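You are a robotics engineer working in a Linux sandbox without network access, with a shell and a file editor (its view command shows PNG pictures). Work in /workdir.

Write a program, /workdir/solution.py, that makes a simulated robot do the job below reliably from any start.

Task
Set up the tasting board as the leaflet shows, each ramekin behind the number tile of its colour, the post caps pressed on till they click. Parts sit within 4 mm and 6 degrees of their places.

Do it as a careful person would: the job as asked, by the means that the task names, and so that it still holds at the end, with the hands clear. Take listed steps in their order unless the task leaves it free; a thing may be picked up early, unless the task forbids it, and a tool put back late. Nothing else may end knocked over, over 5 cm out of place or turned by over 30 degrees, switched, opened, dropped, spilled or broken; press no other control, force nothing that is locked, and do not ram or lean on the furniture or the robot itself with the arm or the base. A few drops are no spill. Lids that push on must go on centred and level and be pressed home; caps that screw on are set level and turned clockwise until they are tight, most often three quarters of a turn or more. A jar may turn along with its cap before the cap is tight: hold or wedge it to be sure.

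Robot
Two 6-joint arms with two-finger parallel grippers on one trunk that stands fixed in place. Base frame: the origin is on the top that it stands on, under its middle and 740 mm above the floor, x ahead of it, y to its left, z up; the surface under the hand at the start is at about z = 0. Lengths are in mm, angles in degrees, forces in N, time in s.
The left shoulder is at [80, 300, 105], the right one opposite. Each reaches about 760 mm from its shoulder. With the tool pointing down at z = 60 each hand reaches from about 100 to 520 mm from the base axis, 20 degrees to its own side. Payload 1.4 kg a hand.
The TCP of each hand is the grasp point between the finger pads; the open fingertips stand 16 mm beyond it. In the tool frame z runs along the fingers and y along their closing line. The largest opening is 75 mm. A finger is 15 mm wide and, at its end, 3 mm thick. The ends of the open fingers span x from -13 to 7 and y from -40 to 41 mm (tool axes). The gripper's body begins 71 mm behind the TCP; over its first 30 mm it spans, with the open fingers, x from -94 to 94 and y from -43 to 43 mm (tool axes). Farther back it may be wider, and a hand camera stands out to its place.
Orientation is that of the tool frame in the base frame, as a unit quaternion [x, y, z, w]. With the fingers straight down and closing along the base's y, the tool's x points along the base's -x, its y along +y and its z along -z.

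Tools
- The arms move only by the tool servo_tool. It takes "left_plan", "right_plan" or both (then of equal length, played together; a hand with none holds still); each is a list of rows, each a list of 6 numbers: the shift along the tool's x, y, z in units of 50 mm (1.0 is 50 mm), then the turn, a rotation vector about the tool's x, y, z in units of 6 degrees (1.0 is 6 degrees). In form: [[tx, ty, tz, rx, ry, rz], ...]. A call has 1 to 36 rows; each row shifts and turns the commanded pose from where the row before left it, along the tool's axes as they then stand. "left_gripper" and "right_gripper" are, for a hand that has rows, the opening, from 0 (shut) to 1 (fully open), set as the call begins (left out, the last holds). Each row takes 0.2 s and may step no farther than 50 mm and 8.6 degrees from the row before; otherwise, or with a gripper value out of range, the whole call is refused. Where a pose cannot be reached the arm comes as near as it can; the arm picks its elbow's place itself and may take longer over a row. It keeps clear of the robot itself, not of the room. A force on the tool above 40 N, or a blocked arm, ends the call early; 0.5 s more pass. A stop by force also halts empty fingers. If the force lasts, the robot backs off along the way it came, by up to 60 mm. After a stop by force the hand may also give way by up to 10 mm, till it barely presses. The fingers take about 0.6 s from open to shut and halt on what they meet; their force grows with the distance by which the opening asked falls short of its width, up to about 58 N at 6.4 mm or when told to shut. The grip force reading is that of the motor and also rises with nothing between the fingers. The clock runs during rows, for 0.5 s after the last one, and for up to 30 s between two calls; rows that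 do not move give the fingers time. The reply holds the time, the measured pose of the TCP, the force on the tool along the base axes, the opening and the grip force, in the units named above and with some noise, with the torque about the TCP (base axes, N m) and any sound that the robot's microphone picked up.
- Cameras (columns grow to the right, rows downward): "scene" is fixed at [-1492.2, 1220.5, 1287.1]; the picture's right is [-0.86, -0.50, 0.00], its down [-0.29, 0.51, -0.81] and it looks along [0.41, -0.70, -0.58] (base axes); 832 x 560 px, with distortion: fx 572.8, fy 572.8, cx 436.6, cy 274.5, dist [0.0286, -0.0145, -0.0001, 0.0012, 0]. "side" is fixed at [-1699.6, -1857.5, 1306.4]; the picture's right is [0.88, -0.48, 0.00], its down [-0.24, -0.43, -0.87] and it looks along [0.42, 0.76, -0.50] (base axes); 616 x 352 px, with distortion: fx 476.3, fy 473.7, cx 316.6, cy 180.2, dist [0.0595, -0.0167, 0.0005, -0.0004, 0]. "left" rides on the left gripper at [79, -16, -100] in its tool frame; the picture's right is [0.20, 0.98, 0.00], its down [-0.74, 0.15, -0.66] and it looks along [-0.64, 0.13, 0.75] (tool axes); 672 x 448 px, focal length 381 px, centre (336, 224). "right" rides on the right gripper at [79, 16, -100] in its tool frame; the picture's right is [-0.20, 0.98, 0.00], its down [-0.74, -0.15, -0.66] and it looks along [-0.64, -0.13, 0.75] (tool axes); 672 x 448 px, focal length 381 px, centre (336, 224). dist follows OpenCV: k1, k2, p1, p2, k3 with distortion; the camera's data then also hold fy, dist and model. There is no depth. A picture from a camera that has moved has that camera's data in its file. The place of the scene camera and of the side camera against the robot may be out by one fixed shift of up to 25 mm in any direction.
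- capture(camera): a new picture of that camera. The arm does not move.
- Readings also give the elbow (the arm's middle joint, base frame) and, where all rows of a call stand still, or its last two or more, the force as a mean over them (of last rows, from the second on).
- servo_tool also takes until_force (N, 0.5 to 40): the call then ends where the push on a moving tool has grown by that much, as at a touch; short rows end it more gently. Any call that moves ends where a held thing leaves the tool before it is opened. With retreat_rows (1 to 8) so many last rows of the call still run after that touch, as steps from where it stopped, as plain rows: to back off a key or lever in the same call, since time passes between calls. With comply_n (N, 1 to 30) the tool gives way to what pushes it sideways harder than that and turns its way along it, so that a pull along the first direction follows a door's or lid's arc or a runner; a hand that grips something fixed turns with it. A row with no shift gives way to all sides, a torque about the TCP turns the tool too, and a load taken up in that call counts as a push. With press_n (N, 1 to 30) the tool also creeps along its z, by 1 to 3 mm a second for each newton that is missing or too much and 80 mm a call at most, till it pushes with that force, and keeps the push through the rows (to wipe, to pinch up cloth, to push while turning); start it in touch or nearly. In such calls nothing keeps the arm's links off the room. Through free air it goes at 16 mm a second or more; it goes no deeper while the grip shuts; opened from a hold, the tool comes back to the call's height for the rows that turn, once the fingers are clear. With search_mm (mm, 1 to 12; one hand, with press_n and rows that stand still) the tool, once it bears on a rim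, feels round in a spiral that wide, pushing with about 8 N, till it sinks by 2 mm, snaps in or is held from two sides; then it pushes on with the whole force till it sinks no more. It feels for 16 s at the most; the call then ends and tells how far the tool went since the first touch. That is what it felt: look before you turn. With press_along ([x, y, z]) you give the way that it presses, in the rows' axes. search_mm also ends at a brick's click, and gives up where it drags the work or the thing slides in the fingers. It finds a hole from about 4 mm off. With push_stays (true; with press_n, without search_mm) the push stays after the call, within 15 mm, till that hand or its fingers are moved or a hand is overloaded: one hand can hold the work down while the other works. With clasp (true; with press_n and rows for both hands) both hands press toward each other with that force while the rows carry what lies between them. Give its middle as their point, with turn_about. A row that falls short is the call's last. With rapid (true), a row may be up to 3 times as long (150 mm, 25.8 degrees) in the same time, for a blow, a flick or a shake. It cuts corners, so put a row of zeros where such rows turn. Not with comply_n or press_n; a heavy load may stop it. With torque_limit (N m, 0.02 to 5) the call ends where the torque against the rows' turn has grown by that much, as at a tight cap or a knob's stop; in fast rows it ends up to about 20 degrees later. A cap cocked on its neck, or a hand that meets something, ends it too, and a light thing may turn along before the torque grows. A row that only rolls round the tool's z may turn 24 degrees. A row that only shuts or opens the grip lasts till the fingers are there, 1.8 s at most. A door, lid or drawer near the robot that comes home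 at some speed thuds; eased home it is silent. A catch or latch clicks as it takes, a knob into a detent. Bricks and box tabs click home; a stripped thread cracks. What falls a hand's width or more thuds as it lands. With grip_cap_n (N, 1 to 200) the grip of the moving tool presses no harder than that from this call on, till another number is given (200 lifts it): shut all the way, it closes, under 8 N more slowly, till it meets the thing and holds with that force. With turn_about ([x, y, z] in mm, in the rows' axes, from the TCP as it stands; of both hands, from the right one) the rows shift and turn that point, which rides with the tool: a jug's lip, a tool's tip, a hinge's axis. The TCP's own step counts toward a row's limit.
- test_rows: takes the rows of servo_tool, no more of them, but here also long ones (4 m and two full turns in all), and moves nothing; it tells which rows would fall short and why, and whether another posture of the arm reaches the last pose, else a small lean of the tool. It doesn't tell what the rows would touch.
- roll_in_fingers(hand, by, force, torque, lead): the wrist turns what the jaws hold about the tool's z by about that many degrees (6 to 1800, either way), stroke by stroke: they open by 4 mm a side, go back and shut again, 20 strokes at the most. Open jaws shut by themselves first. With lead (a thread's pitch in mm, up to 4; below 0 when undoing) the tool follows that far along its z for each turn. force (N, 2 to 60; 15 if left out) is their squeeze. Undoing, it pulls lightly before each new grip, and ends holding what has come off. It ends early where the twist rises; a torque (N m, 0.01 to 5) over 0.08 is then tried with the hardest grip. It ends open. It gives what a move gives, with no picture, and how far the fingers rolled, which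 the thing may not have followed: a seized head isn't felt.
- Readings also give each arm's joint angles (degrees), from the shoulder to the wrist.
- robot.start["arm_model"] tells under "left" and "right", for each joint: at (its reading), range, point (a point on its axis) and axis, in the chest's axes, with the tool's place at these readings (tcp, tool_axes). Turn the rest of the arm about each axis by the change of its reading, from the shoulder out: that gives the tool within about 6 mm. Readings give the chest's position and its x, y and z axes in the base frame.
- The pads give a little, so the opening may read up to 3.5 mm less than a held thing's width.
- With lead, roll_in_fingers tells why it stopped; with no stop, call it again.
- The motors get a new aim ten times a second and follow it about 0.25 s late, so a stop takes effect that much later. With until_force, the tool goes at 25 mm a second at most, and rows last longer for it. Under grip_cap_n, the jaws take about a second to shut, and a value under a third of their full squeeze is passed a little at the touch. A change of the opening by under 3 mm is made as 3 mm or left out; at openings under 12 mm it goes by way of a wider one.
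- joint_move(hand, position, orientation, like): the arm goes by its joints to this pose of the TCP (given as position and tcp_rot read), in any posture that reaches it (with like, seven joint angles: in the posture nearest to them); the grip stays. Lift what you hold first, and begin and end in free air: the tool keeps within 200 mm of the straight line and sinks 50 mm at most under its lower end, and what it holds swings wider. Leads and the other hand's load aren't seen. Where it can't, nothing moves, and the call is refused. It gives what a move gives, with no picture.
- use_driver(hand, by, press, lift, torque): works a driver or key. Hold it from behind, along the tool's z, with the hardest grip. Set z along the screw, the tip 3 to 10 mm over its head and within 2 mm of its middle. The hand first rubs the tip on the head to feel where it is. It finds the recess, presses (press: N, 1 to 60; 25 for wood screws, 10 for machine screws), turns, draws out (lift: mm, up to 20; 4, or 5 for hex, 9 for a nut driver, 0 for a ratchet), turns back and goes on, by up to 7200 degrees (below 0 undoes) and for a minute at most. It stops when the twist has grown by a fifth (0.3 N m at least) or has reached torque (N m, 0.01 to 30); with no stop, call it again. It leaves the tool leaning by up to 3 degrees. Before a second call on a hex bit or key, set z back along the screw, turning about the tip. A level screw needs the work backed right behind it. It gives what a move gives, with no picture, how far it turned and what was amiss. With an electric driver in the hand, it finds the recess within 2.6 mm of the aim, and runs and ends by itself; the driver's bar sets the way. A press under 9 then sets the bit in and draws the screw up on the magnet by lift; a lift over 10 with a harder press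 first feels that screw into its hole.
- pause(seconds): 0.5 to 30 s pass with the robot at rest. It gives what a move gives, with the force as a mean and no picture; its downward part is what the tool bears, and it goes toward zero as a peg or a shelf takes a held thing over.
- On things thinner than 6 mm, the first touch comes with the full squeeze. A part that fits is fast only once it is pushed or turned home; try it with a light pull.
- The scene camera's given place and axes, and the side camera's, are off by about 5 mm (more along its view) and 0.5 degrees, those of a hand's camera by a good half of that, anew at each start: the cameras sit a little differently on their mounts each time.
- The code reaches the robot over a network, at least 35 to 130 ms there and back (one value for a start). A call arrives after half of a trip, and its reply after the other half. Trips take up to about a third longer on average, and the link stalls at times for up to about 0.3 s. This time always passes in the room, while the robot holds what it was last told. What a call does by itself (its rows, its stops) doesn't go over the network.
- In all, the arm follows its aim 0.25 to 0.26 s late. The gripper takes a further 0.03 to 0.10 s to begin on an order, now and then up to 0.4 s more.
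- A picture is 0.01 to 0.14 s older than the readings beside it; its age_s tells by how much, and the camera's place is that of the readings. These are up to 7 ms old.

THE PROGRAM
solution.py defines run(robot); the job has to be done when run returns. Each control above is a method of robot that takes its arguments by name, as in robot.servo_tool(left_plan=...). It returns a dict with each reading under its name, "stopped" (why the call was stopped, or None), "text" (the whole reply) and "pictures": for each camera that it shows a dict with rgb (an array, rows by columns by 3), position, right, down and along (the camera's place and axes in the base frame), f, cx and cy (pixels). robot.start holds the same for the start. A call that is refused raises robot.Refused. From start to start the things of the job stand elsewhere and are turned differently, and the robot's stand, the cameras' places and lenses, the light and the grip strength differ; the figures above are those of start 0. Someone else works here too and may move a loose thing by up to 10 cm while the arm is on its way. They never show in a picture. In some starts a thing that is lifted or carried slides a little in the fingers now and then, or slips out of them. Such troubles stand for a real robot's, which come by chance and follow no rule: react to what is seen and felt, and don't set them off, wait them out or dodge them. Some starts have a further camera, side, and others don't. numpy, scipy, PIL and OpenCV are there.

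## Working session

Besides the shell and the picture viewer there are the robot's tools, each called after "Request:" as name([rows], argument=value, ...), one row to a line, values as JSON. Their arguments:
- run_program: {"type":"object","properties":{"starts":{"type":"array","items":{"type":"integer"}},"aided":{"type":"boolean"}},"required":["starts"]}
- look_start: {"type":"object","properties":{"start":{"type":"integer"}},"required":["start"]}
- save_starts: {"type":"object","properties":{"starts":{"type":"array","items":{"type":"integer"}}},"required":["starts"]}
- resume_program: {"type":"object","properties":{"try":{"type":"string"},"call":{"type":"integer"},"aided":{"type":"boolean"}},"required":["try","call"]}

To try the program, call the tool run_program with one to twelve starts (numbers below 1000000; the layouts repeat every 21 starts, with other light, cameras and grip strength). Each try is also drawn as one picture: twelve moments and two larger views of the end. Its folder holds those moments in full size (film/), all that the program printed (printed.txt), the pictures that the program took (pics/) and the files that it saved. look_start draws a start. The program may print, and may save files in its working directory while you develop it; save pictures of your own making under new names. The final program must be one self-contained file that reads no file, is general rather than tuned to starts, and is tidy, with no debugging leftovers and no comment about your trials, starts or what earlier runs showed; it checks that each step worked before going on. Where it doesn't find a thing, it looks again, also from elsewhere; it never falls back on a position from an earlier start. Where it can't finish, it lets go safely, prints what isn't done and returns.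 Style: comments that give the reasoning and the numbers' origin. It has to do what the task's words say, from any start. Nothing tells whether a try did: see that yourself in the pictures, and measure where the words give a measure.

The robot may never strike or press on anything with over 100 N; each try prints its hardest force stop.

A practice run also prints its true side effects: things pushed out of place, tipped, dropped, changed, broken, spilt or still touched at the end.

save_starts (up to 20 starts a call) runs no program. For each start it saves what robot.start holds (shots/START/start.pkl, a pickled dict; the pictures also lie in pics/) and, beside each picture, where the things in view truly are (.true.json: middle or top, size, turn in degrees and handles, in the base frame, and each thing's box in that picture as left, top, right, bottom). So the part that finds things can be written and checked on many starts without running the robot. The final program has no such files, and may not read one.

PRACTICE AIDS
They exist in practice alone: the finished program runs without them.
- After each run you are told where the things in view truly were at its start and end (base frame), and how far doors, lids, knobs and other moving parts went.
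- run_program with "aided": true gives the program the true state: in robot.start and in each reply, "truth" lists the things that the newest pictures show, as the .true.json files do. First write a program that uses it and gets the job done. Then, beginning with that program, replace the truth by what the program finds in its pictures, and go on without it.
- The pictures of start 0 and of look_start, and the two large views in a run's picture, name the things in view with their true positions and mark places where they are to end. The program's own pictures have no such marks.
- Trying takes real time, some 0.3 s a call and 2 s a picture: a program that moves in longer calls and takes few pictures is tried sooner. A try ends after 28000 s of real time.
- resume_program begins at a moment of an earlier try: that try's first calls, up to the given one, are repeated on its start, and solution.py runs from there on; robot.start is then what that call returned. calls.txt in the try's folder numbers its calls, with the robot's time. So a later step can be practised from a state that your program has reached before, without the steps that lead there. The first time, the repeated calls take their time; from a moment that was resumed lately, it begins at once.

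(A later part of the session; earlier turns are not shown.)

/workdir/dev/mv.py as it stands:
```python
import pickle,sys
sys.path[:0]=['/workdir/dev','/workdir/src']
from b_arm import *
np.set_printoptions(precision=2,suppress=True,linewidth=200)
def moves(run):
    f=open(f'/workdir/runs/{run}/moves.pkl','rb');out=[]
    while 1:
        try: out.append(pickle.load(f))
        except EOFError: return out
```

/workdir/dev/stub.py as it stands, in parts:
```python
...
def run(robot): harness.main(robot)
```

```bash
cd /workdir; cat runs/014_start3/printed.txt runs/014_start7/printed.txt; cd dev; cat > t36.py <<'E'
from mv import *
# wrist-only moves and shoulder-only moves: what the other joints did
for run in('015_start0','015_start3','015_start4','015_start7'):
  for hand in HANDS:
    M=[m for m in moves(run) if m['hand']==hand];R={'wrist':[],'lift':[],'down':[]};W=[]
    for p,m in zip(M,M[1:]):
        if m['action']!='follow' or m['stopped']: continue
        want=(m['a'][0][-1]-m['q0'])/DEG;act=np.abs(want)>.01
        J=lambda m:np.array(m['reply'][hand+'_joint angles'])[[0,1,3,4,5,6]]
        got=(m['q']-m['q0'])/DEG;got[1:4]=(J(m)-J(p))[1:4]
        if not act[:3].any(): R['wrist'].append(got-want);W.append((want,got))
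        elif act.sum()==1 and act[1]: R['lift' if want[1]<0 else 'down'].append(got-want)
    print(run[-6:],hand[0],' '.join('%s%d %s'%(k,len(v),np.sqrt(np.mean(np.square(v),0))) for k,v in R.items() if v))
E
python3 t36.py
```

```text
w.8/2 [0.73 0.41 0.24 0.12 0.18 0.1 ] [0.07 0.03 0.05 0.21 0.11 0.1 ]
w.8/6 [0.67 0.2  0.17 0.08 0.17 0.08] [0.02 0.03 0.03 0.18 0.08 0.09]
w2/1 [0.35 0.35 0.12 0.18 0.11 0.16] [0.07 0.03 0.04 0.1  0.2  0.19]
w.8/1 [0.99 0.4  0.15 0.11 0.24 0.14] [0.05 0.05 0.06 0.23 0.11 0.14]
w2/4 [0.7  0.22 0.17 0.09 0.16 0.12] [0.06 0.05 0.05 0.17 0.09 0.14]
wdeg [0.64 0.34 0.15 0.07 0.15 0.08] [0.06 0.04 0.05 0.16 0.06 0.08]
Traceback (most recent call last):
  File "solution.py", line 23, in run
    A.send(np.array(f(q)));E.append(offset(C.fk(q),C.fk(A.q))/[1,1,1,DEG,DEG,DEG]);Q.append((A.q-q)/DEG)
    ~~~~~~^^^^^^^^^^^^^^^^
  File "/workdir/src/b_arm.py", line 41, in send
    reply = self.robot.servo_tool(**{self.hand + "_plan": rows.tolist()}, **more)
Refused: row 2 steps farther than a row can; nothing moved
w.8/2 [0.79 0.41 0.2  0.13 0.22 0.15] [0.05 0.05 0.06 0.22 0.14 0.13]
w.8/6 [0.81 0.4  0.13 0.09 0.19 0.14] [0.07 0.04 0.05 0.18 0.1  0.13]
w2/1 [0.52 0.2  0.16 0.05 0.07 0.08] [0.03 0.08 0.09 0.08 0.06 0.08]
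w.8/1 [0.61 0.23 0.18 0.12 0.14 0.09] [0.05 0.07 0.08 0.16 0.11 0.11]
w2/4 [0.46 0.25 0.14 0.07 0.13 0.11] [0.03 0.05 0.08 0.14 0.07 0.13]
wdeg [0.31 0.16 0.11 0.06 0.1  0.08] [0.03 0.04 0.05 0.11 0.05 0.08]
Traceback (most recent call last):
  File "solution.py", line 23, in run
    A.send(np.array(f(q)));E.append(offset(C.fk(q),C.fk(A.q))/[1,1,1,DEG,DEG,DEG]);Q.append((A.q-q)/DEG)
    ~~~~~~^^^^^^^^^^^^^^^^
  File "/workdir/src/b_arm.py", line 41, in send
    reply = self.robot.servo_tool(**{self.hand + "_plan": rows.tolist()}, **more)
Refused: row 2 steps farther than a row can; nothing moved
start0 l wrist29 [0.06 0.09 0.13 0.33 0.13 0.18] lift6 [0.05 0.42 0.12 0.12 0.14 0.03] down12 [0.09 0.43 0.23 0.2  0.14 0.07]
start0 r wrist183 [0.06 0.04 0.22 0.29 0.16 0.11] lift36 [0.06 0.41 0.5  0.23 0.09 0.07] down58 [0.07 0.66 0.34 0.24 0.15 0.08]
start3 l wrist42 [0.04 0.05 0.11 0.31 0.17 0.15] lift12 [0.07 0.27 0.25 0.18 0.07 0.07] down17 [0.04 0.65 0.2  0.15 0.15 0.08]
start3 r wrist26 [0.05 0.04 0.26 0.19 0.21 0.2 ] lift6 [0.04 0.37 0.46 0.04 0.09 0.09] down8 [0.05 0.6  0.63 0.25 0.48 0.08]
start4 l wrist80 [0.06 0.03 0.05 0.29 0.17 0.12] lift16 [0.06 0.33 0.21 0.11 0.09 0.07] down31 [0.06 0.72 0.21 0.24 0.14 0.08]
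start4 r 
start7 l wrist11 [0.05 0.   0.07 0.19 0.11 0.07] down6 [0.06 0.18 0.26 0.23 0.11 0.06]
start7 r wrist100 [0.05 0.03 0.05 0.19 0.14 0.14] lift12 [0.05 0.17 0.1  0.1  0.06 0.09] down36 [0.1  0.57 0.09 0.12 0.11 0.1 ]
```

```bash
cd /workdir && ls -la . src dev && wc -l src/* && cat src/head.txt && cat src/a_geom.py && cat src/b_arm.py
```

```text
.:
total 48
drwxr-xr-x 11 agent agent 4096 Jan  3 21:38 .
drwxr-xr-x 22 root  root  4096 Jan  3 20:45 ..
drwxr-xr-x  2 agent agent 4096 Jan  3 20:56 data
drwxr-xr-x  3 agent agent 4096 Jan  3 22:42 dev
drwxr-xr-x  2 agent agent 4096 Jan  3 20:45 pics
drwxr-xr-x 38 agent agent 4096 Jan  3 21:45 runs
drwxr-xr-x 23 agent agent 4096 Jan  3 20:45 shots
-rw-r--r--  1 agent agent  108 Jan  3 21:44 solution.py
drwxr-xr-x  3 agent agent 4096 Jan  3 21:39 src
drwxr-xr-x  3 agent agent 4096 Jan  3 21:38 src_bak1
drwxr-xr-x  3 agent agent 4096 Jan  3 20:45 start0
drwxr-xr-x  2 agent agent 4096 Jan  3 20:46 view

dev:
total 264
drwxr-xr-x  3 agent agent 4096 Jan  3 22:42 .
drwxr-xr-x 11 agent agent 4096 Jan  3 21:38 ..
drwxr-xr-x  2 agent agent 4096 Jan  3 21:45 __pycache__
-rwxr-xr-x  1 agent agent  291 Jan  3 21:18 brief.sh
-rw-r--r--  1 agent agent  385 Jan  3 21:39 build.py
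-rw-r--r--  1 agent agent  622 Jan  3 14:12 crop.py
-rw-r--r--  1 agent agent  943 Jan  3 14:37 data.py
-rw-r--r--  1 agent agent  374 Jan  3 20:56 ed.py
-rw-r--r--  1 agent agent 1679 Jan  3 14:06 errm.py
-rw-r--r--  1 agent agent 1580 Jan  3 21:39 fake.py
-rw-r--r--  1 agent agent 1359 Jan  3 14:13 fing.py
-rw-r--r--  1 agent agent 5135 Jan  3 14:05 fit0.py
-rw-r--r--  1 agent agent 6619 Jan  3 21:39 harness.py
-rw-r--r--  1 agent agent 1966 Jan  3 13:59 kin.py
-rw-r--r--  1 agent agent 1977 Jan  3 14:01 lib0.py
-rw-r--r--  1 agent agent  549 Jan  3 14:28 logw.py
-rw-r--r--  1 agent agent  701 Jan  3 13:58 mont.py
-rw-r--r--  1 agent agent  306 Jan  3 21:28 mv.py
-rw-r--r--  1 agent agent  732 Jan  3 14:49 off.py
-rw-r--r--  1 agent agent 1412 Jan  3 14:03 ov0.py
-rwxr-xr-x  1 agent agent  185 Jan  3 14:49 par.sh
-rw-r--r--  1 agent agent 2972 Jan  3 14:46 shapefit.py
-rw-r--r--  1 agent agent  680 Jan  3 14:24 stiff.py
-rw-r--r--  1 agent agent  108 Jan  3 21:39 stub.py
-rw-r--r--  1 agent agent 1086 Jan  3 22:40 summ.py
-rw-r--r--  1 agent agent  978 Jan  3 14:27 t1.py
-rw-r--r--  1 agent agent  716 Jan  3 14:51 t10.py
-rw-r--r--  1 agent agent  769 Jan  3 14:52 t11.py
-rw-r--r--  1 agent agent 1826 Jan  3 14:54 t12.py
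-rw-r--r--  1 agent agent  723 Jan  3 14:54 t13.py
-rw-r--r--  1 agent agent  544 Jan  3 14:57 t14.py
-rw-r--r--  1 agent agent 2024 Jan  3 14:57 t15.py
-rw-r--r--  1 agent agent  478 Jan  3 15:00 t16.py
-rw-r--r--  1 agent agent 1415 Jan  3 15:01 t17.py
-rw-r--r--  1 agent agent 2899 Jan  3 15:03 t18.py
-rw-r--r--  1 agent agent  637 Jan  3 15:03 t19.py
-rw-r--r--  1 agent agent  693 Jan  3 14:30 t2.py
-rw-r--r--  1 agent agent 1271 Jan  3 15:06 t20.py
-rw-r--r--  1 agent agent 1262 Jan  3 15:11 t21.py
-rw-r--r--  1 agent agent  349 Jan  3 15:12 t22.py
-rw-r--r--  1 agent agent 1330 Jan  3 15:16 t23.py
-rw-r--r--  1 agent agent  627 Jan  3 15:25 t24.py
-rw-r--r--  1 agent agent  978 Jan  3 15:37 t25.py
-rw-r--r--  1 agent agent 1210 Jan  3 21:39 t26.py
-rw-r--r--  1 agent agent  614 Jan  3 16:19 t27.py
-rw-r--r--  1 agent agent 1235 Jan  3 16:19 t28.py
-rw-r--r--  1 agent agent  663 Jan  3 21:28 t29.py
-rw-r--r--  1 agent agent  613 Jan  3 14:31 t3.py
-rw-r--r--  1 agent agent 1009 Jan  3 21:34 t30.py
-rw-r--r--  1 agent agent  887 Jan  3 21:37 t31.py
-rw-r--r--  1 agent agent  602 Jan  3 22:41 t32.py
-rw-r--r--  1 agent agent  794 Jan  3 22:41 t33.py
-rw-r--r--  1 agent agent  298 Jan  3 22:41 t34.py
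-rw-r--r--  1 agent agent  643 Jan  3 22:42 t35.py
-rw-r--r--  1 agent agent  835 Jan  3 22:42 t36.py
-rw-r--r--  1 agent agent  287 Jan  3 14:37 t4.py
-rw-r--r--  1 agent agent  525 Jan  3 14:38 t5.py
-rw-r--r--  1 agent agent  262 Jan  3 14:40 t6.py
-rw-r--r--  1 agent agent 1804 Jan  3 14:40 t7.py
-rw-r--r--  1 agent agent 2478 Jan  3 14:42 t8.py
-rw-r--r--  1 agent agent 1283 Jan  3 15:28 t9.py
-rw-r--r--  1 agent agent 1519 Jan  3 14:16 tri0.py
-rw-r--r--  1 agent agent  909 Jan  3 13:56 truth.py
-rw-r--r--  1 agent agent  331 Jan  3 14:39 v1.py

src:
total 136
drwxr-xr-x  3 agent agent  4096 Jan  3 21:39 .
drwxr-xr-x 11 agent agent  4096 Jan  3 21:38 ..
drwxr-xr-x  2 agent agent  4096 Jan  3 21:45 __pycache__
-rw-r--r--  1 agent agent  6751 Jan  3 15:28 a_geom.py
-rw-r--r--  1 agent agent  5207 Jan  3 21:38 b_arm.py
-rw-r--r--  1 agent agent 14314 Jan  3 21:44 c_shapes.py
-rw-r--r--  1 agent agent 11331 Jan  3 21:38 d_sight.py
-rw-r--r--  1 agent agent 14813 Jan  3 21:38 e_world.py
-rw-r--r--  1 agent agent  8888 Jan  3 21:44 f_plan.py
-rw-r--r--  1 agent agent 18361 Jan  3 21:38 g_scout.py
-rw-r--r--  1 agent agent 28072 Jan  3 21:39 h_job.py
-rw-r--r--  1 agent agent   764 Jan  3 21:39 head.txt
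      0 src/__pycache__
    170 src/a_geom.py
     96 src/b_arm.py
    260 src/c_shapes.py
    194 src/d_sight.py
    305 src/e_world.py
    146 src/f_plan.py
    320 src/g_scout.py
    524 src/h_job.py
     18 src/head.txt
   2033 totalwc: src/__pycache__: Is a directory
```

```bash
cd /workdir && cat src/head.txt src/a_geom.py src/b_arm.py src/c_shapes.py
```

```text
"""Sets up the tasting board in the leaflet's order: ramekins, posts, rail, caps, spoons, tiles.

The holes leave about half a millimetre of play, while the arms' readings are off by degrees. So
everything is measured with the two hand cameras, by fitting each thing's known edges to their
pictures, and one Kalman filter ties those fits to the arms' errors. While one hand puts a part in,
the other watches from the side.
"""
from collections import Counter
from copy import copy
from functools import cached_property
from heapq import heappop, heappush

import cv2
import numpy as np
from scipy.sparse.csgraph import shortest_path
from scipy.optimize import linear_sum_assignment
from scipy.spatial import ConvexHull
from scipy.spatial.transform import Rotation
import cv2
import numpy as np
from scipy.spatial.transform import Rotation

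DEG = np.pi / 180
HANDS = ("left", "right")


# ---------------------------------------------------------------- poses and the arm's geometry

def turn(axis, angle):
    """Rotation matrices about the coordinate axis 0, 1 or 2, for one angle or an array of them."""
    angle = np.asarray(angle, float)
    i, j = (axis + 1) % 3, (axis + 2) % 3
    R = np.zeros(angle.shape + (3, 3))
    R[..., axis, axis] = 1
    R[..., i, i] = R[..., j, j] = np.cos(angle)
    R[..., j, i] = np.sin(angle)
    R[..., i, j] = -R[..., j, i]
    return R


def pose(p=(0, 0, 0), R=np.eye(3)):
    p = np.asarray(p, float)
    T = np.zeros(np.broadcast_shapes(p.shape[:-1], R.shape[:-2]) + (4, 4))
    T[..., :3, :3], T[..., :3, 3], T[..., 3, 3] = R, p, 1
    return T


def flat(x, y, z=0.0, yaw=0.0):
    return pose([x, y, z], turn(2, yaw))


def inv(T):
    R = np.swapaxes(T[..., :3, :3], -1, -2)
    return pose(-(R @ T[..., :3, 3:])[..., 0], R)


def apply(T, points):
    return np.asarray(points, float) @ T[:3, :3].T + T[:3, 3]


def shifted(T, by):
    T = np.array(T)
    T[..., :3, 3] += by
    return T


def rotvec(R):
    return Rotation.from_matrix(R).as_rotvec()


def twist(x):
    """The small motion (shift, rotation vector) as a pose."""
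    return pose(x[:3], Rotation.from_rotvec(x[3:]).as_matrix())


def offset(A, B):
    """The small motion that takes the pose A to B, in A's axes."""
    step = inv(A) @ B
    return np.concatenate([step[..., :3, 3], rotvec(step[..., :3, :3])], -1)


def adjoint(T):
    """Carries a small motion from the frame T to the frame that T is given in."""
    A = np.zeros((6, 6))
    A[:3, :3] = A[3:, 3:] = T[:3, :3]
    A[:3, 3:] = np.cross(T[:3, 3], T[:3, :3].T).T
    return A


def unit(v):
    v = np.asarray(v, float)
    return v / np.maximum(np.linalg.norm(v, axis=-1, keepdims=True), 1e-9)


def heading(T):
    return np.arctan2(T[1, 0], T[0, 0])


def pointing(yaw, pitch, roll=0.0):
    """Tool axes: fingers down, then tipped forward by pitch and swung to the bearing yaw."""
    return turn(2, yaw) @ turn(1, np.pi - np.asarray(pitch)) @ turn(2, roll)


class Chain:
    """One arm: a vertical axis, three parallel pitch axes, then wrist yaw and roll, which meet."""

    USED = [0, 1, 3, 4, 5, 6]  # the third of the seven readings is a dummy

    def __init__(self, start, hand):
        model = start["arm_model"][hand]
        chest = np.array(start["chest position"])
        at = np.radians(model["at"])[self.USED]
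        point = np.array(model["point"])[self.USED] + chest
        if model["axis"][0][2] < 0:  # this arm counts swing, wrist yaw and roll the other way round
            at = at * [-1, 1, 1, 1, -1, -1] + [0, 0, 0, 0, np.pi, 0]
        self.limits = np.radians(model["range"])[self.USED].clip(-120 * DEG, None)
        self.base = point[0] * [1, 1, 0]
        point = (point - self.base) @ turn(2, at[0])
        self.shoulder = point[1] * [1, 0, 1]
        upper, fore = point[2] - point[1], point[3] - point[2]
        link = turn(1, at[1:4].sum())[:, 2]
        self.lengths = np.array([np.linalg.norm(upper), np.linalg.norm(fore), (point[4] - point[3]) @ link])
        self.bend = np.arctan2(fore[0], fore[2]) - at[1] - at[2]
        self.limits[2, 0] = 12 * DEG - self.bend  # short of a straight elbow, which could flip
        self.tip = np.zeros(3)
        wrist = self.fk(at)
        self.tip = apply(inv(wrist), np.array(model["tcp"]) + chest)

    def joints(self, q):
        """Shoulder, elbow, wrist pitch axis and wrist centre."""
        angle = np.cumsum(q[..., 1:4], -1) + [0, self.bend, 0]
        links = np.stack([np.sin(angle), 0 * angle, np.cos(angle)], -1) * self.lengths[:, None]
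        links = np.concatenate([0 * links[..., :1, :], links], -2)
        return self.base + (self.shoulder + np.cumsum(links, -2)) @ turn(2, -q[..., 0])

    def links(self, q):
        """The frames of upper arm, forearm and wrist link, each with z along the link."""
        angle = np.cumsum(q[..., 1:4], -1) + [0, self.bend, 0]
        return np.moveaxis(pose(self.joints(q)[..., :3, :], turn(2, q[..., :1]) @ turn(1, angle)), -3, 0)

    def fk(self, q):
        R = (turn(2, q[..., 0]) @ turn(1, q[..., 1:4].sum(-1))
             @ turn(0, q[..., 4] - np.pi / 2) @ turn(2, q[..., 5]))
        return pose(self.joints(q)[..., 3, :] + R @ self.tip, R)

    def ik(self, T):
        """Joint angles with the elbow up; NaN beyond the arm's length."""
        R = T[..., :3, :3]
        w = T[..., :3, 3] - R @ self.tip - self.base
        swing = np.arctan2(w[..., 1], w[..., 0])
        M = turn(2, -swing) @ R
        pitch = np.arctan2(M[..., 0, 2], M[..., 2, 2]) % (2 * np.pi)
        a, b, c = self.lengths
        r = np.hypot(w[..., 0], w[..., 1]) - c * np.sin(pitch) - self.shoulder[0]
        z = w[..., 2] - c * np.cos(pitch) - self.shoulder[2]
        cos = (r * r + z * z - a * a - b * b) / (2 * a * b)
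        elbow = np.arccos(np.where(np.abs(cos) < 1, cos, np.nan))
        lean = np.arctan2(r, z) - np.arctan2(b * np.sin(elbow), a + b * np.cos(elbow))
        return np.stack([swing, lean, elbow - self.bend, pitch - lean - elbow + self.bend,
                         np.pi / 2 - np.arcsin(np.clip(M[..., 1, 2], -1, 1)),
                         np.arctan2(M[..., 1, 0], M[..., 1, 1])], -1)

    def screws(self, q):
        """The motion about the base's origin that one radian of each joint gives (6 x 6)."""
        swing = turn(2, q[0])
        link = swing @ turn(1, q[1:4].sum())
        axes = np.array([[0, 0, 1], swing[:, 1], swing[:, 1], swing[:, 1], link[:, 0],
                         link @ turn(0, q[4] - np.pi / 2)[:, 2]])
        points = np.vstack([self.base, self.joints(q)[[0, 1, 2, 3, 3]]])
        return np.vstack([np.cross(points, axes).T, axes.T])

    def jacobian(self, q, point):
        """How a point that rides with the hand moves with each joint (3 x 6)."""
        S = self.screws(q)
        return S[:3] + np.cross(S[3:].T, point).T

    def room(self, q):
        """Degrees left to the nearest joint limit; negative where the pose is out of reach."""
        gap = np.minimum(q - self.limits[:, 0], self.limits[:, 1] - q).min(-1) / DEG
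        return np.nan_to_num(gap, nan=-90)

    def weight(self, q):
        """Rough gravity torque on each joint in N m, from point masses of 1.3 to 0.4 kg."""
        j = self.joints(q)
        centres = [(j[0] + j[1]) / 2, (j[1] + j[2]) / 2, (j[2] + j[3]) / 2, j[3],
                   apply(self.fk(q), [-44, 0, -100])]
        return -sum(self.jacobian(q, c)[2] * (np.arange(6) <= i + 1) * kg * 9.81e-3
                    for i, (c, kg) in enumerate(zip(centres, (1.3, 1.0, 0.45, 0.4, 0.7))))
from a_geom import *


# ---------------------------------------------------------------- driving a soft arm

class Arm:
    """Drives one arm in joint space through servo_tool's rows and makes up for joint friction.

    A joint only follows once its command leads it by a certain angle. That lead is learnt for
    either direction after every free move and added to the next commands. At rest the command
    goes back to the middle between the two leads, so that the joint neither creeps nor pushes."""

    STIFFNESS = np.array([80, 80, 80, 10, 10, 10.0])  # N m per radian, from force against sag

    def __init__(self, robot, hand):
        self.robot, self.hand = robot, hand
        self.chain = Chain(robot.start, hand)
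        self.read(robot.start)
        self.aim, self.learnt = self.q.copy(), np.zeros((2, 6))
        self.settled = np.inf  # how many moves have shown where the command lies since it was lost
        self.stopped, self.clicked = None, False

    def read(self, reply):
        R = Rotation.from_quat(reply[self.hand + "_tcp_rot"]).as_matrix()
        self.q = self.chain.ik(pose(reply[self.hand + "_position"], R))
        self.width = reply[self.hand + "_gripper_width"]

    def lead(self, q, way):
        """How far the command must lead each joint to move it down (-1) or up (+1), or to hold
        it (0). The shoulder's friction grows with its load."""
        friction = np.array([0.44, 0.34 + 0.15 * abs(self.chain.weight(q)[1]), 1.05, 1.3, 1.0, 0.95]) * DEG
        return way * friction + (self.learnt[0] * (1 - way) + self.learnt[1] * (1 + way)) / 2

    def send(self, aims, **more):
        """Plays commanded joint angles, one row each."""
        aims = np.clip(aims, self.chain.limits[:, 0] + DEG, self.chain.limits[:, 1] - DEG)
        self.stopped = None
        for batch in np.array_split(aims, 1 + (len(aims) - 1) // 36):
            T = self.chain.fk(np.vstack([self.aim, batch]))
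            rows = offset(T[:-1], T[1:]) / np.repeat([50, 6 * DEG], 3)
            reply = self.robot.servo_tool(**{self.hand + "_plan": rows.tolist()}, **more)
            self.read(reply)
            self.aim = batch[-1]
            self.clicked |= any(sound in reply["text"].partition("heard:")[2] for sound in ("click", "snap"))
            if reply["stopped"] or "out of reach" in reply["text"]:
                # A stop puts the command on the tool; a row that falls short shifts all the later ones.
                self.aim = self.q + (0 if reply["stopped"] else self.lead(self.q, 0))
                self.settled, self.stopped = 0, reply["stopped"] or "out of reach"
                break

    def rows(self, aims, mm):
        """Splits the way through the commanded joint angles into rows of at most mm and 7 degrees."""
        out, last = [], self.aim
        for aim in aims:
            step = offset(self.chain.fk(last), self.chain.fk(aim))
            size = max(np.linalg.norm(step[:3]) / mm, np.linalg.norm(step[3:]) / (7 * DEG),
                       np.abs(aim - last).max() / (min(7, mm / 4) * DEG))
            out += list(np.linspace(last, aim, int(size) + 2)[1:])
            last = aim
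        return np.array(out)

    def follow(self, path, mm=32, free=True):
        """Moves the joint readings through path. A move that may end in touch with something
        is not free: it teaches nothing about friction, and its push stays."""
        aims, at, ways, since = [], self.q.copy(), np.zeros(6), self.q.copy()
        for q in path:
            way = np.where(np.abs(q - at) > 0.01 * DEG, np.sign(q - at), ways)
            since = np.where(way != ways, at, since)
            if not aims:  # take up most of the slack first, so that all joints set off together
                aims.append(self.aim + 0.8 * (at + self.lead(at, way) - self.aim))
            aims.append(q + self.lead(q, way))
            at, ways = q, way
        self.send(self.rows(aims + [aims[-1]] * 2 + [at + self.lead(at, 0)] * free, mm))
        if free and not self.stopped:
            far = np.abs(at - since) > 2 * DEG
            surprise = (at - self.q) * np.abs(ways)
            if self.settled < 3 and far.sum() > 2:
                self.settled += 1
                self.aim = self.aim - surprise * far / self.settled
            else:  # friction changes from place to place, so a long move tells less than a short one
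                self.learnt[(ways > 0).astype(int), np.arange(6)] += surprise * np.where(far, 0.4, 1)

    def ease(self):
        """Takes all push out of the joints."""
        self.send(self.rows([self.q + self.lead(self.q, 0)], 10))

    def push(self, point, newtons):
        """Leans on what lies under that point of the hand, with a force straight down."""
        give = self.chain.jacobian(self.q, point)[2] * -newtons / 1000 / self.STIFFNESS
        aim = self.q + give + self.lead(self.q, np.sign(give) * [0, 1, 1, 0, 0, 0])
        self.send(self.rows([aim] * 3, 4))

    def grip(self, mm, force=200):
        """Sets the opening, and waits the second that the fingers may take."""
        self.send(np.tile(self.aim, (5, 1)), grip_cap_n=force,
                  **{self.hand + "_gripper": float(np.clip(mm / 75, 0, 1))})
from a_geom import *
from functools import cached_property
from scipy.spatial import ConvexHull


# ---------------------------------------------------------------- shapes

def along(a, b, step):
    """Points from a to b, about step apart, and the vector from each to the next."""
    n = max(1, int(round(np.linalg.norm(b - a) / step)))
    return a + (b - a) * (np.arange(n)[:, None] + 0.5) / n, np.tile((b - a) / n, (n, 1))


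def ring(radius, n):
    angle = (np.arange(n) + 0.5) * 2 * np.pi / n
    return radius * np.stack([np.cos(angle), np.sin(angle), 0 * angle], -1)


def oblong(x, y):
    return np.array([[-x, -y, 0], [x, -y, 0], [x, y, 0], [-x, y, 0]]) / 2


class Piece:
    """A convex solid. A smooth one shows only its outline, any other shows its edges."""

    def __init__(self, corners, smooth=False):
        self.corners, self.smooth = np.array(corners, float), smooth
        self.centre = (self.corners.min(0) + self.corners.max(0)) / 2
        self.radius = np.linalg.norm(self.corners - self.centre, axis=1).max()
        self.edges = []  # start, end and the normals of the two faces that meet there
        if smooth:
            normals = np.vstack([ring(1, 12) @ turn(2, 15 * DEG), [[0, 0, 1], [0, 0, -1]]])
        else:
            hull = ConvexHull(self.corners)
            faces = hull.equations[:, :3]
            normals = np.unique(faces.round(4) + 0.0, axis=0)
            for i, others in enumerate(hull.neighbors):
                for k, j in enumerate(others):
                    if i < j and faces[i] @ faces[j] < 0.97:
                        self.edges.append((*self.corners[np.delete(hull.simplices[i], k)], faces[i], faces[j]))
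        self.planes = np.column_stack([normals, -(self.corners @ normals.T).max(0)])

    def skin(self, step):
        """Points all over the surface, about step apart."""
        low, high = self.corners.min(0), self.corners.max(0)
        axes = [np.linspace(a, b, int(np.ceil((b - a) / step)) + 1) for a, b in zip(low, high)]
        points = np.stack(np.meshgrid(*axes), -1).reshape(-1, 3)
        points = points[np.abs((points @ self.planes[:, :3].T + self.planes[:, 3]).max(1)) < 0.6 * step]
        for _ in range(4):
            gap = points @ self.planes[:, :3].T + self.planes[:, 3]
            points = points - self.planes[gap.argmax(1), :3] * gap.max(1)[:, None]
        points = np.vstack([along(a, b, step)[0] for a, b, _, _ in self.edges] + [points])
        points = points[np.unique(np.round(points / (0.7 * step)), axis=0, return_index=True)[1]]
        return points if self.smooth else np.vstack([self.corners, points])


def box(x, y, z):
    """A block between the given bounds; a single number stands for a centred length."""
    x, y, z = [(-s / 2, s / 2) if np.isscalar(s) else s for s in (x, y, z)]
    return Piece([[a, b, c] for a in x for b in y for c in z])


def lathe(profile, squash=1.0):
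    """The solid that a profile of (radius, height) sweeps about z, flattened along y by squash."""
    return Piece(np.vstack([ring(r, 48) * [1, squash, 1] + [0, 0, z] for r, z in profile]), smooth=True)


def rim(loop, at, wall=0):
    """The edges of a level loop. With wall 1 or -1 they only count where the wall below them,
    facing out or in, is seen as well."""
    loop, up = loop + at, np.array([0, 0, 1.0])
    return [(a, b, up, wall * unit(np.cross(b - a, up)) if wall else up)
            for a, b in zip(loop, np.roll(loop, -1, 0))]


class Solids:
    """Placed shapes, for asking what they hide and how near things come to them."""

    def __init__(self, placed):
        centres, radii, planes = [], [], []
        for _, shape, T in placed:
            back = inv(T)
            for piece in shape.pieces:
                centres.append(apply(T, piece.centre))
                radii.append(piece.radius)
                planes.append(np.resize(piece.planes @ back, (14, 4)))
        self.centres, self.radii = np.reshape(centres, (-1, 3)), np.array(radii)
        self.planes = np.reshape(planes, (-1, 14, 4))

    def bar(self, solids, grow=0):
        """Adds solids, given by their planes, that are in the way but hide nothing."""
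        for planes in solids:
            self.planes = np.vstack([self.planes, [np.resize(planes, (14, 4)) - [0, 0, 0, grow]]])

    def hide(self, eye, points, grow, skip=None):
        """Which points lie behind a solid that is grown by that many mm."""
        hidden = np.zeros(len(points), bool)
        if not len(points):
            return hidden
        rays = points - eye
        to = self.centres - eye
        share = (to @ rays.T / (rays * rays).sum(1)).clip(0, 1)
        near = ((to * to).sum(1)[:, None] - 2 * share * (to @ rays.T) + share ** 2 * (rays * rays).sum(1)
                < (self.radii[:, None] + abs(grow) + 1) ** 2)
        if skip is not None:
            near &= ~skip
        for k in np.flatnonzero(near.any(1)):
            planes, which = self.planes[k], near[k] & ~hidden
            start, rate = planes[:, :3] @ eye + planes[:, 3] - grow, rays[which] @ planes[:, :3].T
            cut = -start / np.where(np.abs(rate) < 1e-9, 1e-9, rate)
            enter = np.where(rate <= -1e-9, cut, 0).max(1).clip(0, None)
            hidden[which] = enter < np.where(rate > -1e-9, cut, 1).min(1).clip(None, 1)
        return hidden

    def gap(self, points):
        """How far each point is at least from each solid (solids x points); negative inside."""
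        return (self.planes[..., :3] @ points.T + self.planes[..., 3:]).max(1)

    def gaps(self, shape, T, reach):
        """For each pose of a shape, how far it stays from all the solids, up to reach."""
        least = np.full(len(T), float(reach))
        near = self.gap(T[:, :3, :3] @ shape.centre + T[:, :3, 3]) < shape.radius + reach
        solid, which = np.nonzero(near)
        patches, middles, sizes = shape.skin
        for first in range(0, len(solid), 4000):
            batch = slice(first, first + 4000)
            planes = self.planes[solid[batch]] @ T[which[batch]]
            pair, patch = np.nonzero((planes @ middles.T).max(1) < sizes + reach)
            np.minimum.at(least, which[batch][pair], (planes[pair] @ patches[patch]).max(1).min(1))
        return least


class Shape:
    """Convex pieces, and rims (of holes, say) that lie on the first of them."""

    def __init__(self, pieces, rims=(), step=6):
        self.pieces, self.rims, self.step = pieces, rims, step
        self.corners = np.vstack([p.corners for p in pieces])
        self.centre = (self.corners.min(0) + self.corners.max(0)) / 2
        self.radius = np.linalg.norm(self.corners - self.centre, axis=1).max()
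        lines = [([e], i, True) for i, p in enumerate(pieces) for e in p.edges] + [(r, 0, False) for r in rims]
        rows = [np.zeros((0, 15))]
        for number, (edges, piece, border) in enumerate(lines):
            for a, b, one, other in edges:
                points, steps = along(a, b, 1.0)
                rows.append(np.hstack([points, steps, np.tile([*one, *other, number, piece, border], (len(points), 1))]))
        self.marks, self.lines = np.vstack(rows), len(lines)
        self.solid, self.glimpses = Solids([(None, self, np.eye(4))]), {}

    @cached_property
    def surface(self):
        return np.vstack([p.skin(self.step) for p in self.pieces])

    @cached_property
    def skin(self):
        """Points of the surface in patches of 16 neighbours, with each patch's middle and radius."""
        todo, patches = [self.surface], []
        while todo:
            points = todo.pop()
            if len(points) > 16:
                points = points[np.argsort(points[:, np.ptp(points, axis=0).argmax()])]
                todo += np.split(points, [16 * ((len(points) + 31) // 32)])
            else:
                patches.append(np.resize(np.column_stack([points, np.ones(len(points))]), (16, 4)))
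        middles = (np.min(patches, 1) + np.max(patches, 1)) / 2
        return np.swapaxes(patches, 1, 2), middles, np.linalg.norm(patches - middles[:, None], axis=2).max(1)

    def outline(self, eye, f, px):
        """What an eye at that place sees of the shape, about px pixels apart: points, directions
        and the line that each belongs to."""
        m = self.marks
        ray = unit(eye - m[:, :3])
        one, other = (ray * m[:, 6:9]).sum(1), (ray * m[:, 9:12]).sum(1)
        crease, border = np.minimum(one, other) > 0.1, (one * other < 0) & (m[:, 14] > 0)
        rows = [m[crease | border][:, [0, 1, 2, 3, 4, 5, 12, 13]]]
        for i, piece in enumerate(self.pieces):
            if piece.smooth:
                ahead = unit(piece.centre - eye)
                side = unit(np.cross(ahead, [0.01, 0.02, 1]))
                seen = (piece.corners - eye) @ np.array([side, np.cross(ahead, side), ahead]).T
                hull = cv2.convexHull((1000 * seen[:, :2] / seen[:, 2:]).astype(np.float32), returnPoints=False)[:, 0]
                loop = piece.corners[np.append(hull, hull[0])]
                run = np.append(0, np.linalg.norm(np.diff(loop, axis=0), axis=1).cumsum())
                stops = np.linspace(0, run[-1], int(run[-1] / 0.7) + 2)
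                loop = np.column_stack([np.interp(stops, run, c) for c in loop.T])
                steps = np.diff(loop, axis=0)
                quarter = np.round(np.arctan2(steps @ side, steps @ np.cross(ahead, side)) / (np.pi / 2)) % 4
                rows.append(np.column_stack([loop[:-1] + steps / 2, steps, self.lines + 4 * i + quarter,
                                             np.full(len(steps), i)]))
        m = np.vstack(rows)
        ray = m[:, :3] - eye
        length = np.linalg.norm(np.cross(m[:, 3:6], ray), axis=1) / (ray * ray).sum(1) * f
        m = m[np.diff(np.floor(length.cumsum() / px), prepend=0) > 0]
        m = m[~self.solid.hide(eye, m[:, :3], 0.2, m[:, 7] == np.arange(len(self.pieces))[:, None])]
        return m[:, :3], unit(m[:, 3:6]), m[:, 6].astype(int)

    def glimpse(self, eyes, count):
        """That many outline points and directions for each eye, cached by the way it looks."""
        keys, which = np.unique(np.round(unit(eyes - self.centre) * 4) @ [1, 9, 81], return_inverse=True)
        for k, key in enumerate(keys):
            if (key, count) not in self.glimpses:
                eye = self.centre + 400 * unit(eyes[which == k] - self.centre).mean(0)
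                points, directions, lines = self.outline(eye, 380, 2)
                run = np.cumsum(np.bincount(lines)[lines] ** -0.5)  # short lines tell the most
                chosen = np.searchsorted(run, (np.arange(count) + 0.5) / count * run[-1])
                self.glimpses[key, count] = np.hstack([points, directions])[chosen].astype(np.float32)
        return np.array([self.glimpses[key, count] for key in keys])[which]


# All sizes are in mm and were measured by fitting edges in calibrated pictures. Each thing's origin
# lies in the middle of its foot; x is its length (to the robot's right on the board), z is up.
BOARD_TOP = 24
COLUMNS = (-114, -38, 38, 114)  # of recesses, slots and spoon holes
POST_X, RAIL_Y, RECESS_Y, SLOT_Y = 156, 52, -6, -56
BOWL = [(12 * np.cos(a), 114 + 17 * np.sin(a)) for a in np.linspace(-1.5, 1.5, 21)]
SHEET = turn(0, 62 * DEG)  # the leaflet is an A3 sheet that leans back, with a dark panel low on the right
SHAPES = {
    "board": Shape([box(348, 140, (0, BOARD_TOP))],
                   [rim(ring(27.75, 48), (x, RECESS_Y, BOARD_TOP), -1) for x in COLUMNS]
                   + [rim(oblong(41, 7), (x, SLOT_Y, BOARD_TOP)) for x in COLUMNS]
                   + [rim(ring(4.6, 24), (x, RAIL_Y, BOARD_TOP)) for x in COLUMNS]
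                   + [rim(oblong(14.6, 14.6), (x, RAIL_Y, BOARD_TOP)) for x in (-POST_X, POST_X)]),
    "rail": Shape([box(344, 24, (0.2, 11.8))],
                  [rim(ring(4.9, 24), (x, 0, 11.8)) for x in COLUMNS]
                  + [rim(ring(5.5, 24), (x, 0, 11.8)) for x in (-POST_X, POST_X)]),
    "post": Shape([box(19.7, 19.7, (14, 62.9)), box(13.8, 13.8, (0, 14.5)), lathe([(5, 62), (5, 84.6), (3.9, 85.8)])]),
    "cap": Shape([lathe([(10, 0), (10.3, 0.7), (10.3, 13), (9, 15.4), (5.5, 17.1), (0.1, 17.8)])]),
    "ramekin": Shape([lathe([(26.3, 32.4), (27.15, 33.2), (26.1, 34.1)]), lathe([(24.8, 0), (26.45, 1.5), (26.45, 32.8)])],
                     [rim(ring(24.95, 48), (0, 0, 34.2))]),
    "spoon": Shape([lathe([(4, 0), (4, 100)]), lathe(BOWL, 0.23)]),
    "tile": Shape([box(39.4, 5.5, (0, 35.9))]),
    "post stand": Shape([box(115.7, 35.8, (0, 19.8))]),
    "spoon stand": Shape([box(224.3, 40, (0, 32))]),
    "tile stand": Shape([box(270.5, 29.8, (0, 13.6))]),
    "leaflet": Shape([Piece(box(420, (0, 297), (-0.6, 0)).corners @ SHEET.T)],
                     [[(SHEET @ a, SHEET @ b, SHEET[:, 2], SHEET[:, 2])] for a, b, _, _ in rim(oblong(171, 66.5), (101, 45.5, 0))]),
}
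# Where the parts sit in their stands.
SEATS = {"post": [flat(x, 0, 6) for x in (-36, 36)],
         "spoon": [flat(x, 0, 5, np.pi / 2) for x in (-90, -30, 30, 90)],
         "tile": [flat(x, 0, 5) for x in (-108, -36, 36, 108)]}
STEM = Shape([lathe([(4, 0), (4, 75)])])  # as much of a spoon as looks the same however it is spun


def finger(side):
    """One finger in the tool frame with its pad at y = 0: a thin tip and a wedge behind it."""
    tip, knee, root = ([(x, side * y, z) for x in (5.8, 0.92 * z - 20.2) for y in (0.47 - 0.048 * z, outer)]
                       for z, outer in ((15.6, 2.8), (-11.3, 7.55), (-52, 24.7)))
    return Shape([Piece(tip + knee), Piece(knee + root)])


FINGERS = {side: finger(side) for side in (-1, 1)}
SLIDES = {side: Shape([box((-76, 6), (3 * side, 25 * side), (-62, -52)),
                       box((-80, 6), (-35 * side, 25 * side), (-72, -62))], step=12) for side in (-1, 1)}
PALM = Shape([box((-94, 7), 90, (-80, -70)), box((-94, 24), 90, (-101, -80)), box((-76, -12), 64, (-195, -101)),
              box((-12, 80), 40, (-132, -110))], step=14)  # the last piece stands for the camera's stalk
CAMERA = Shape([box(28, 28, (-26, 3))], step=10)  # in the camera's own frame
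LINKS = [Shape([box(x, 80, (-40, z))], step=30) for x, z in ((80, 300), ((-85, 40), 285), (80, 105))]
TRUNK = Shape([lathe([(55, 0), (55, 45)]), lathe([(22, 45), (22, 700)])])
FOOT = Shape([box(104, 104, (0, 25)), lathe([(48, 25), (48, 130)])])
```

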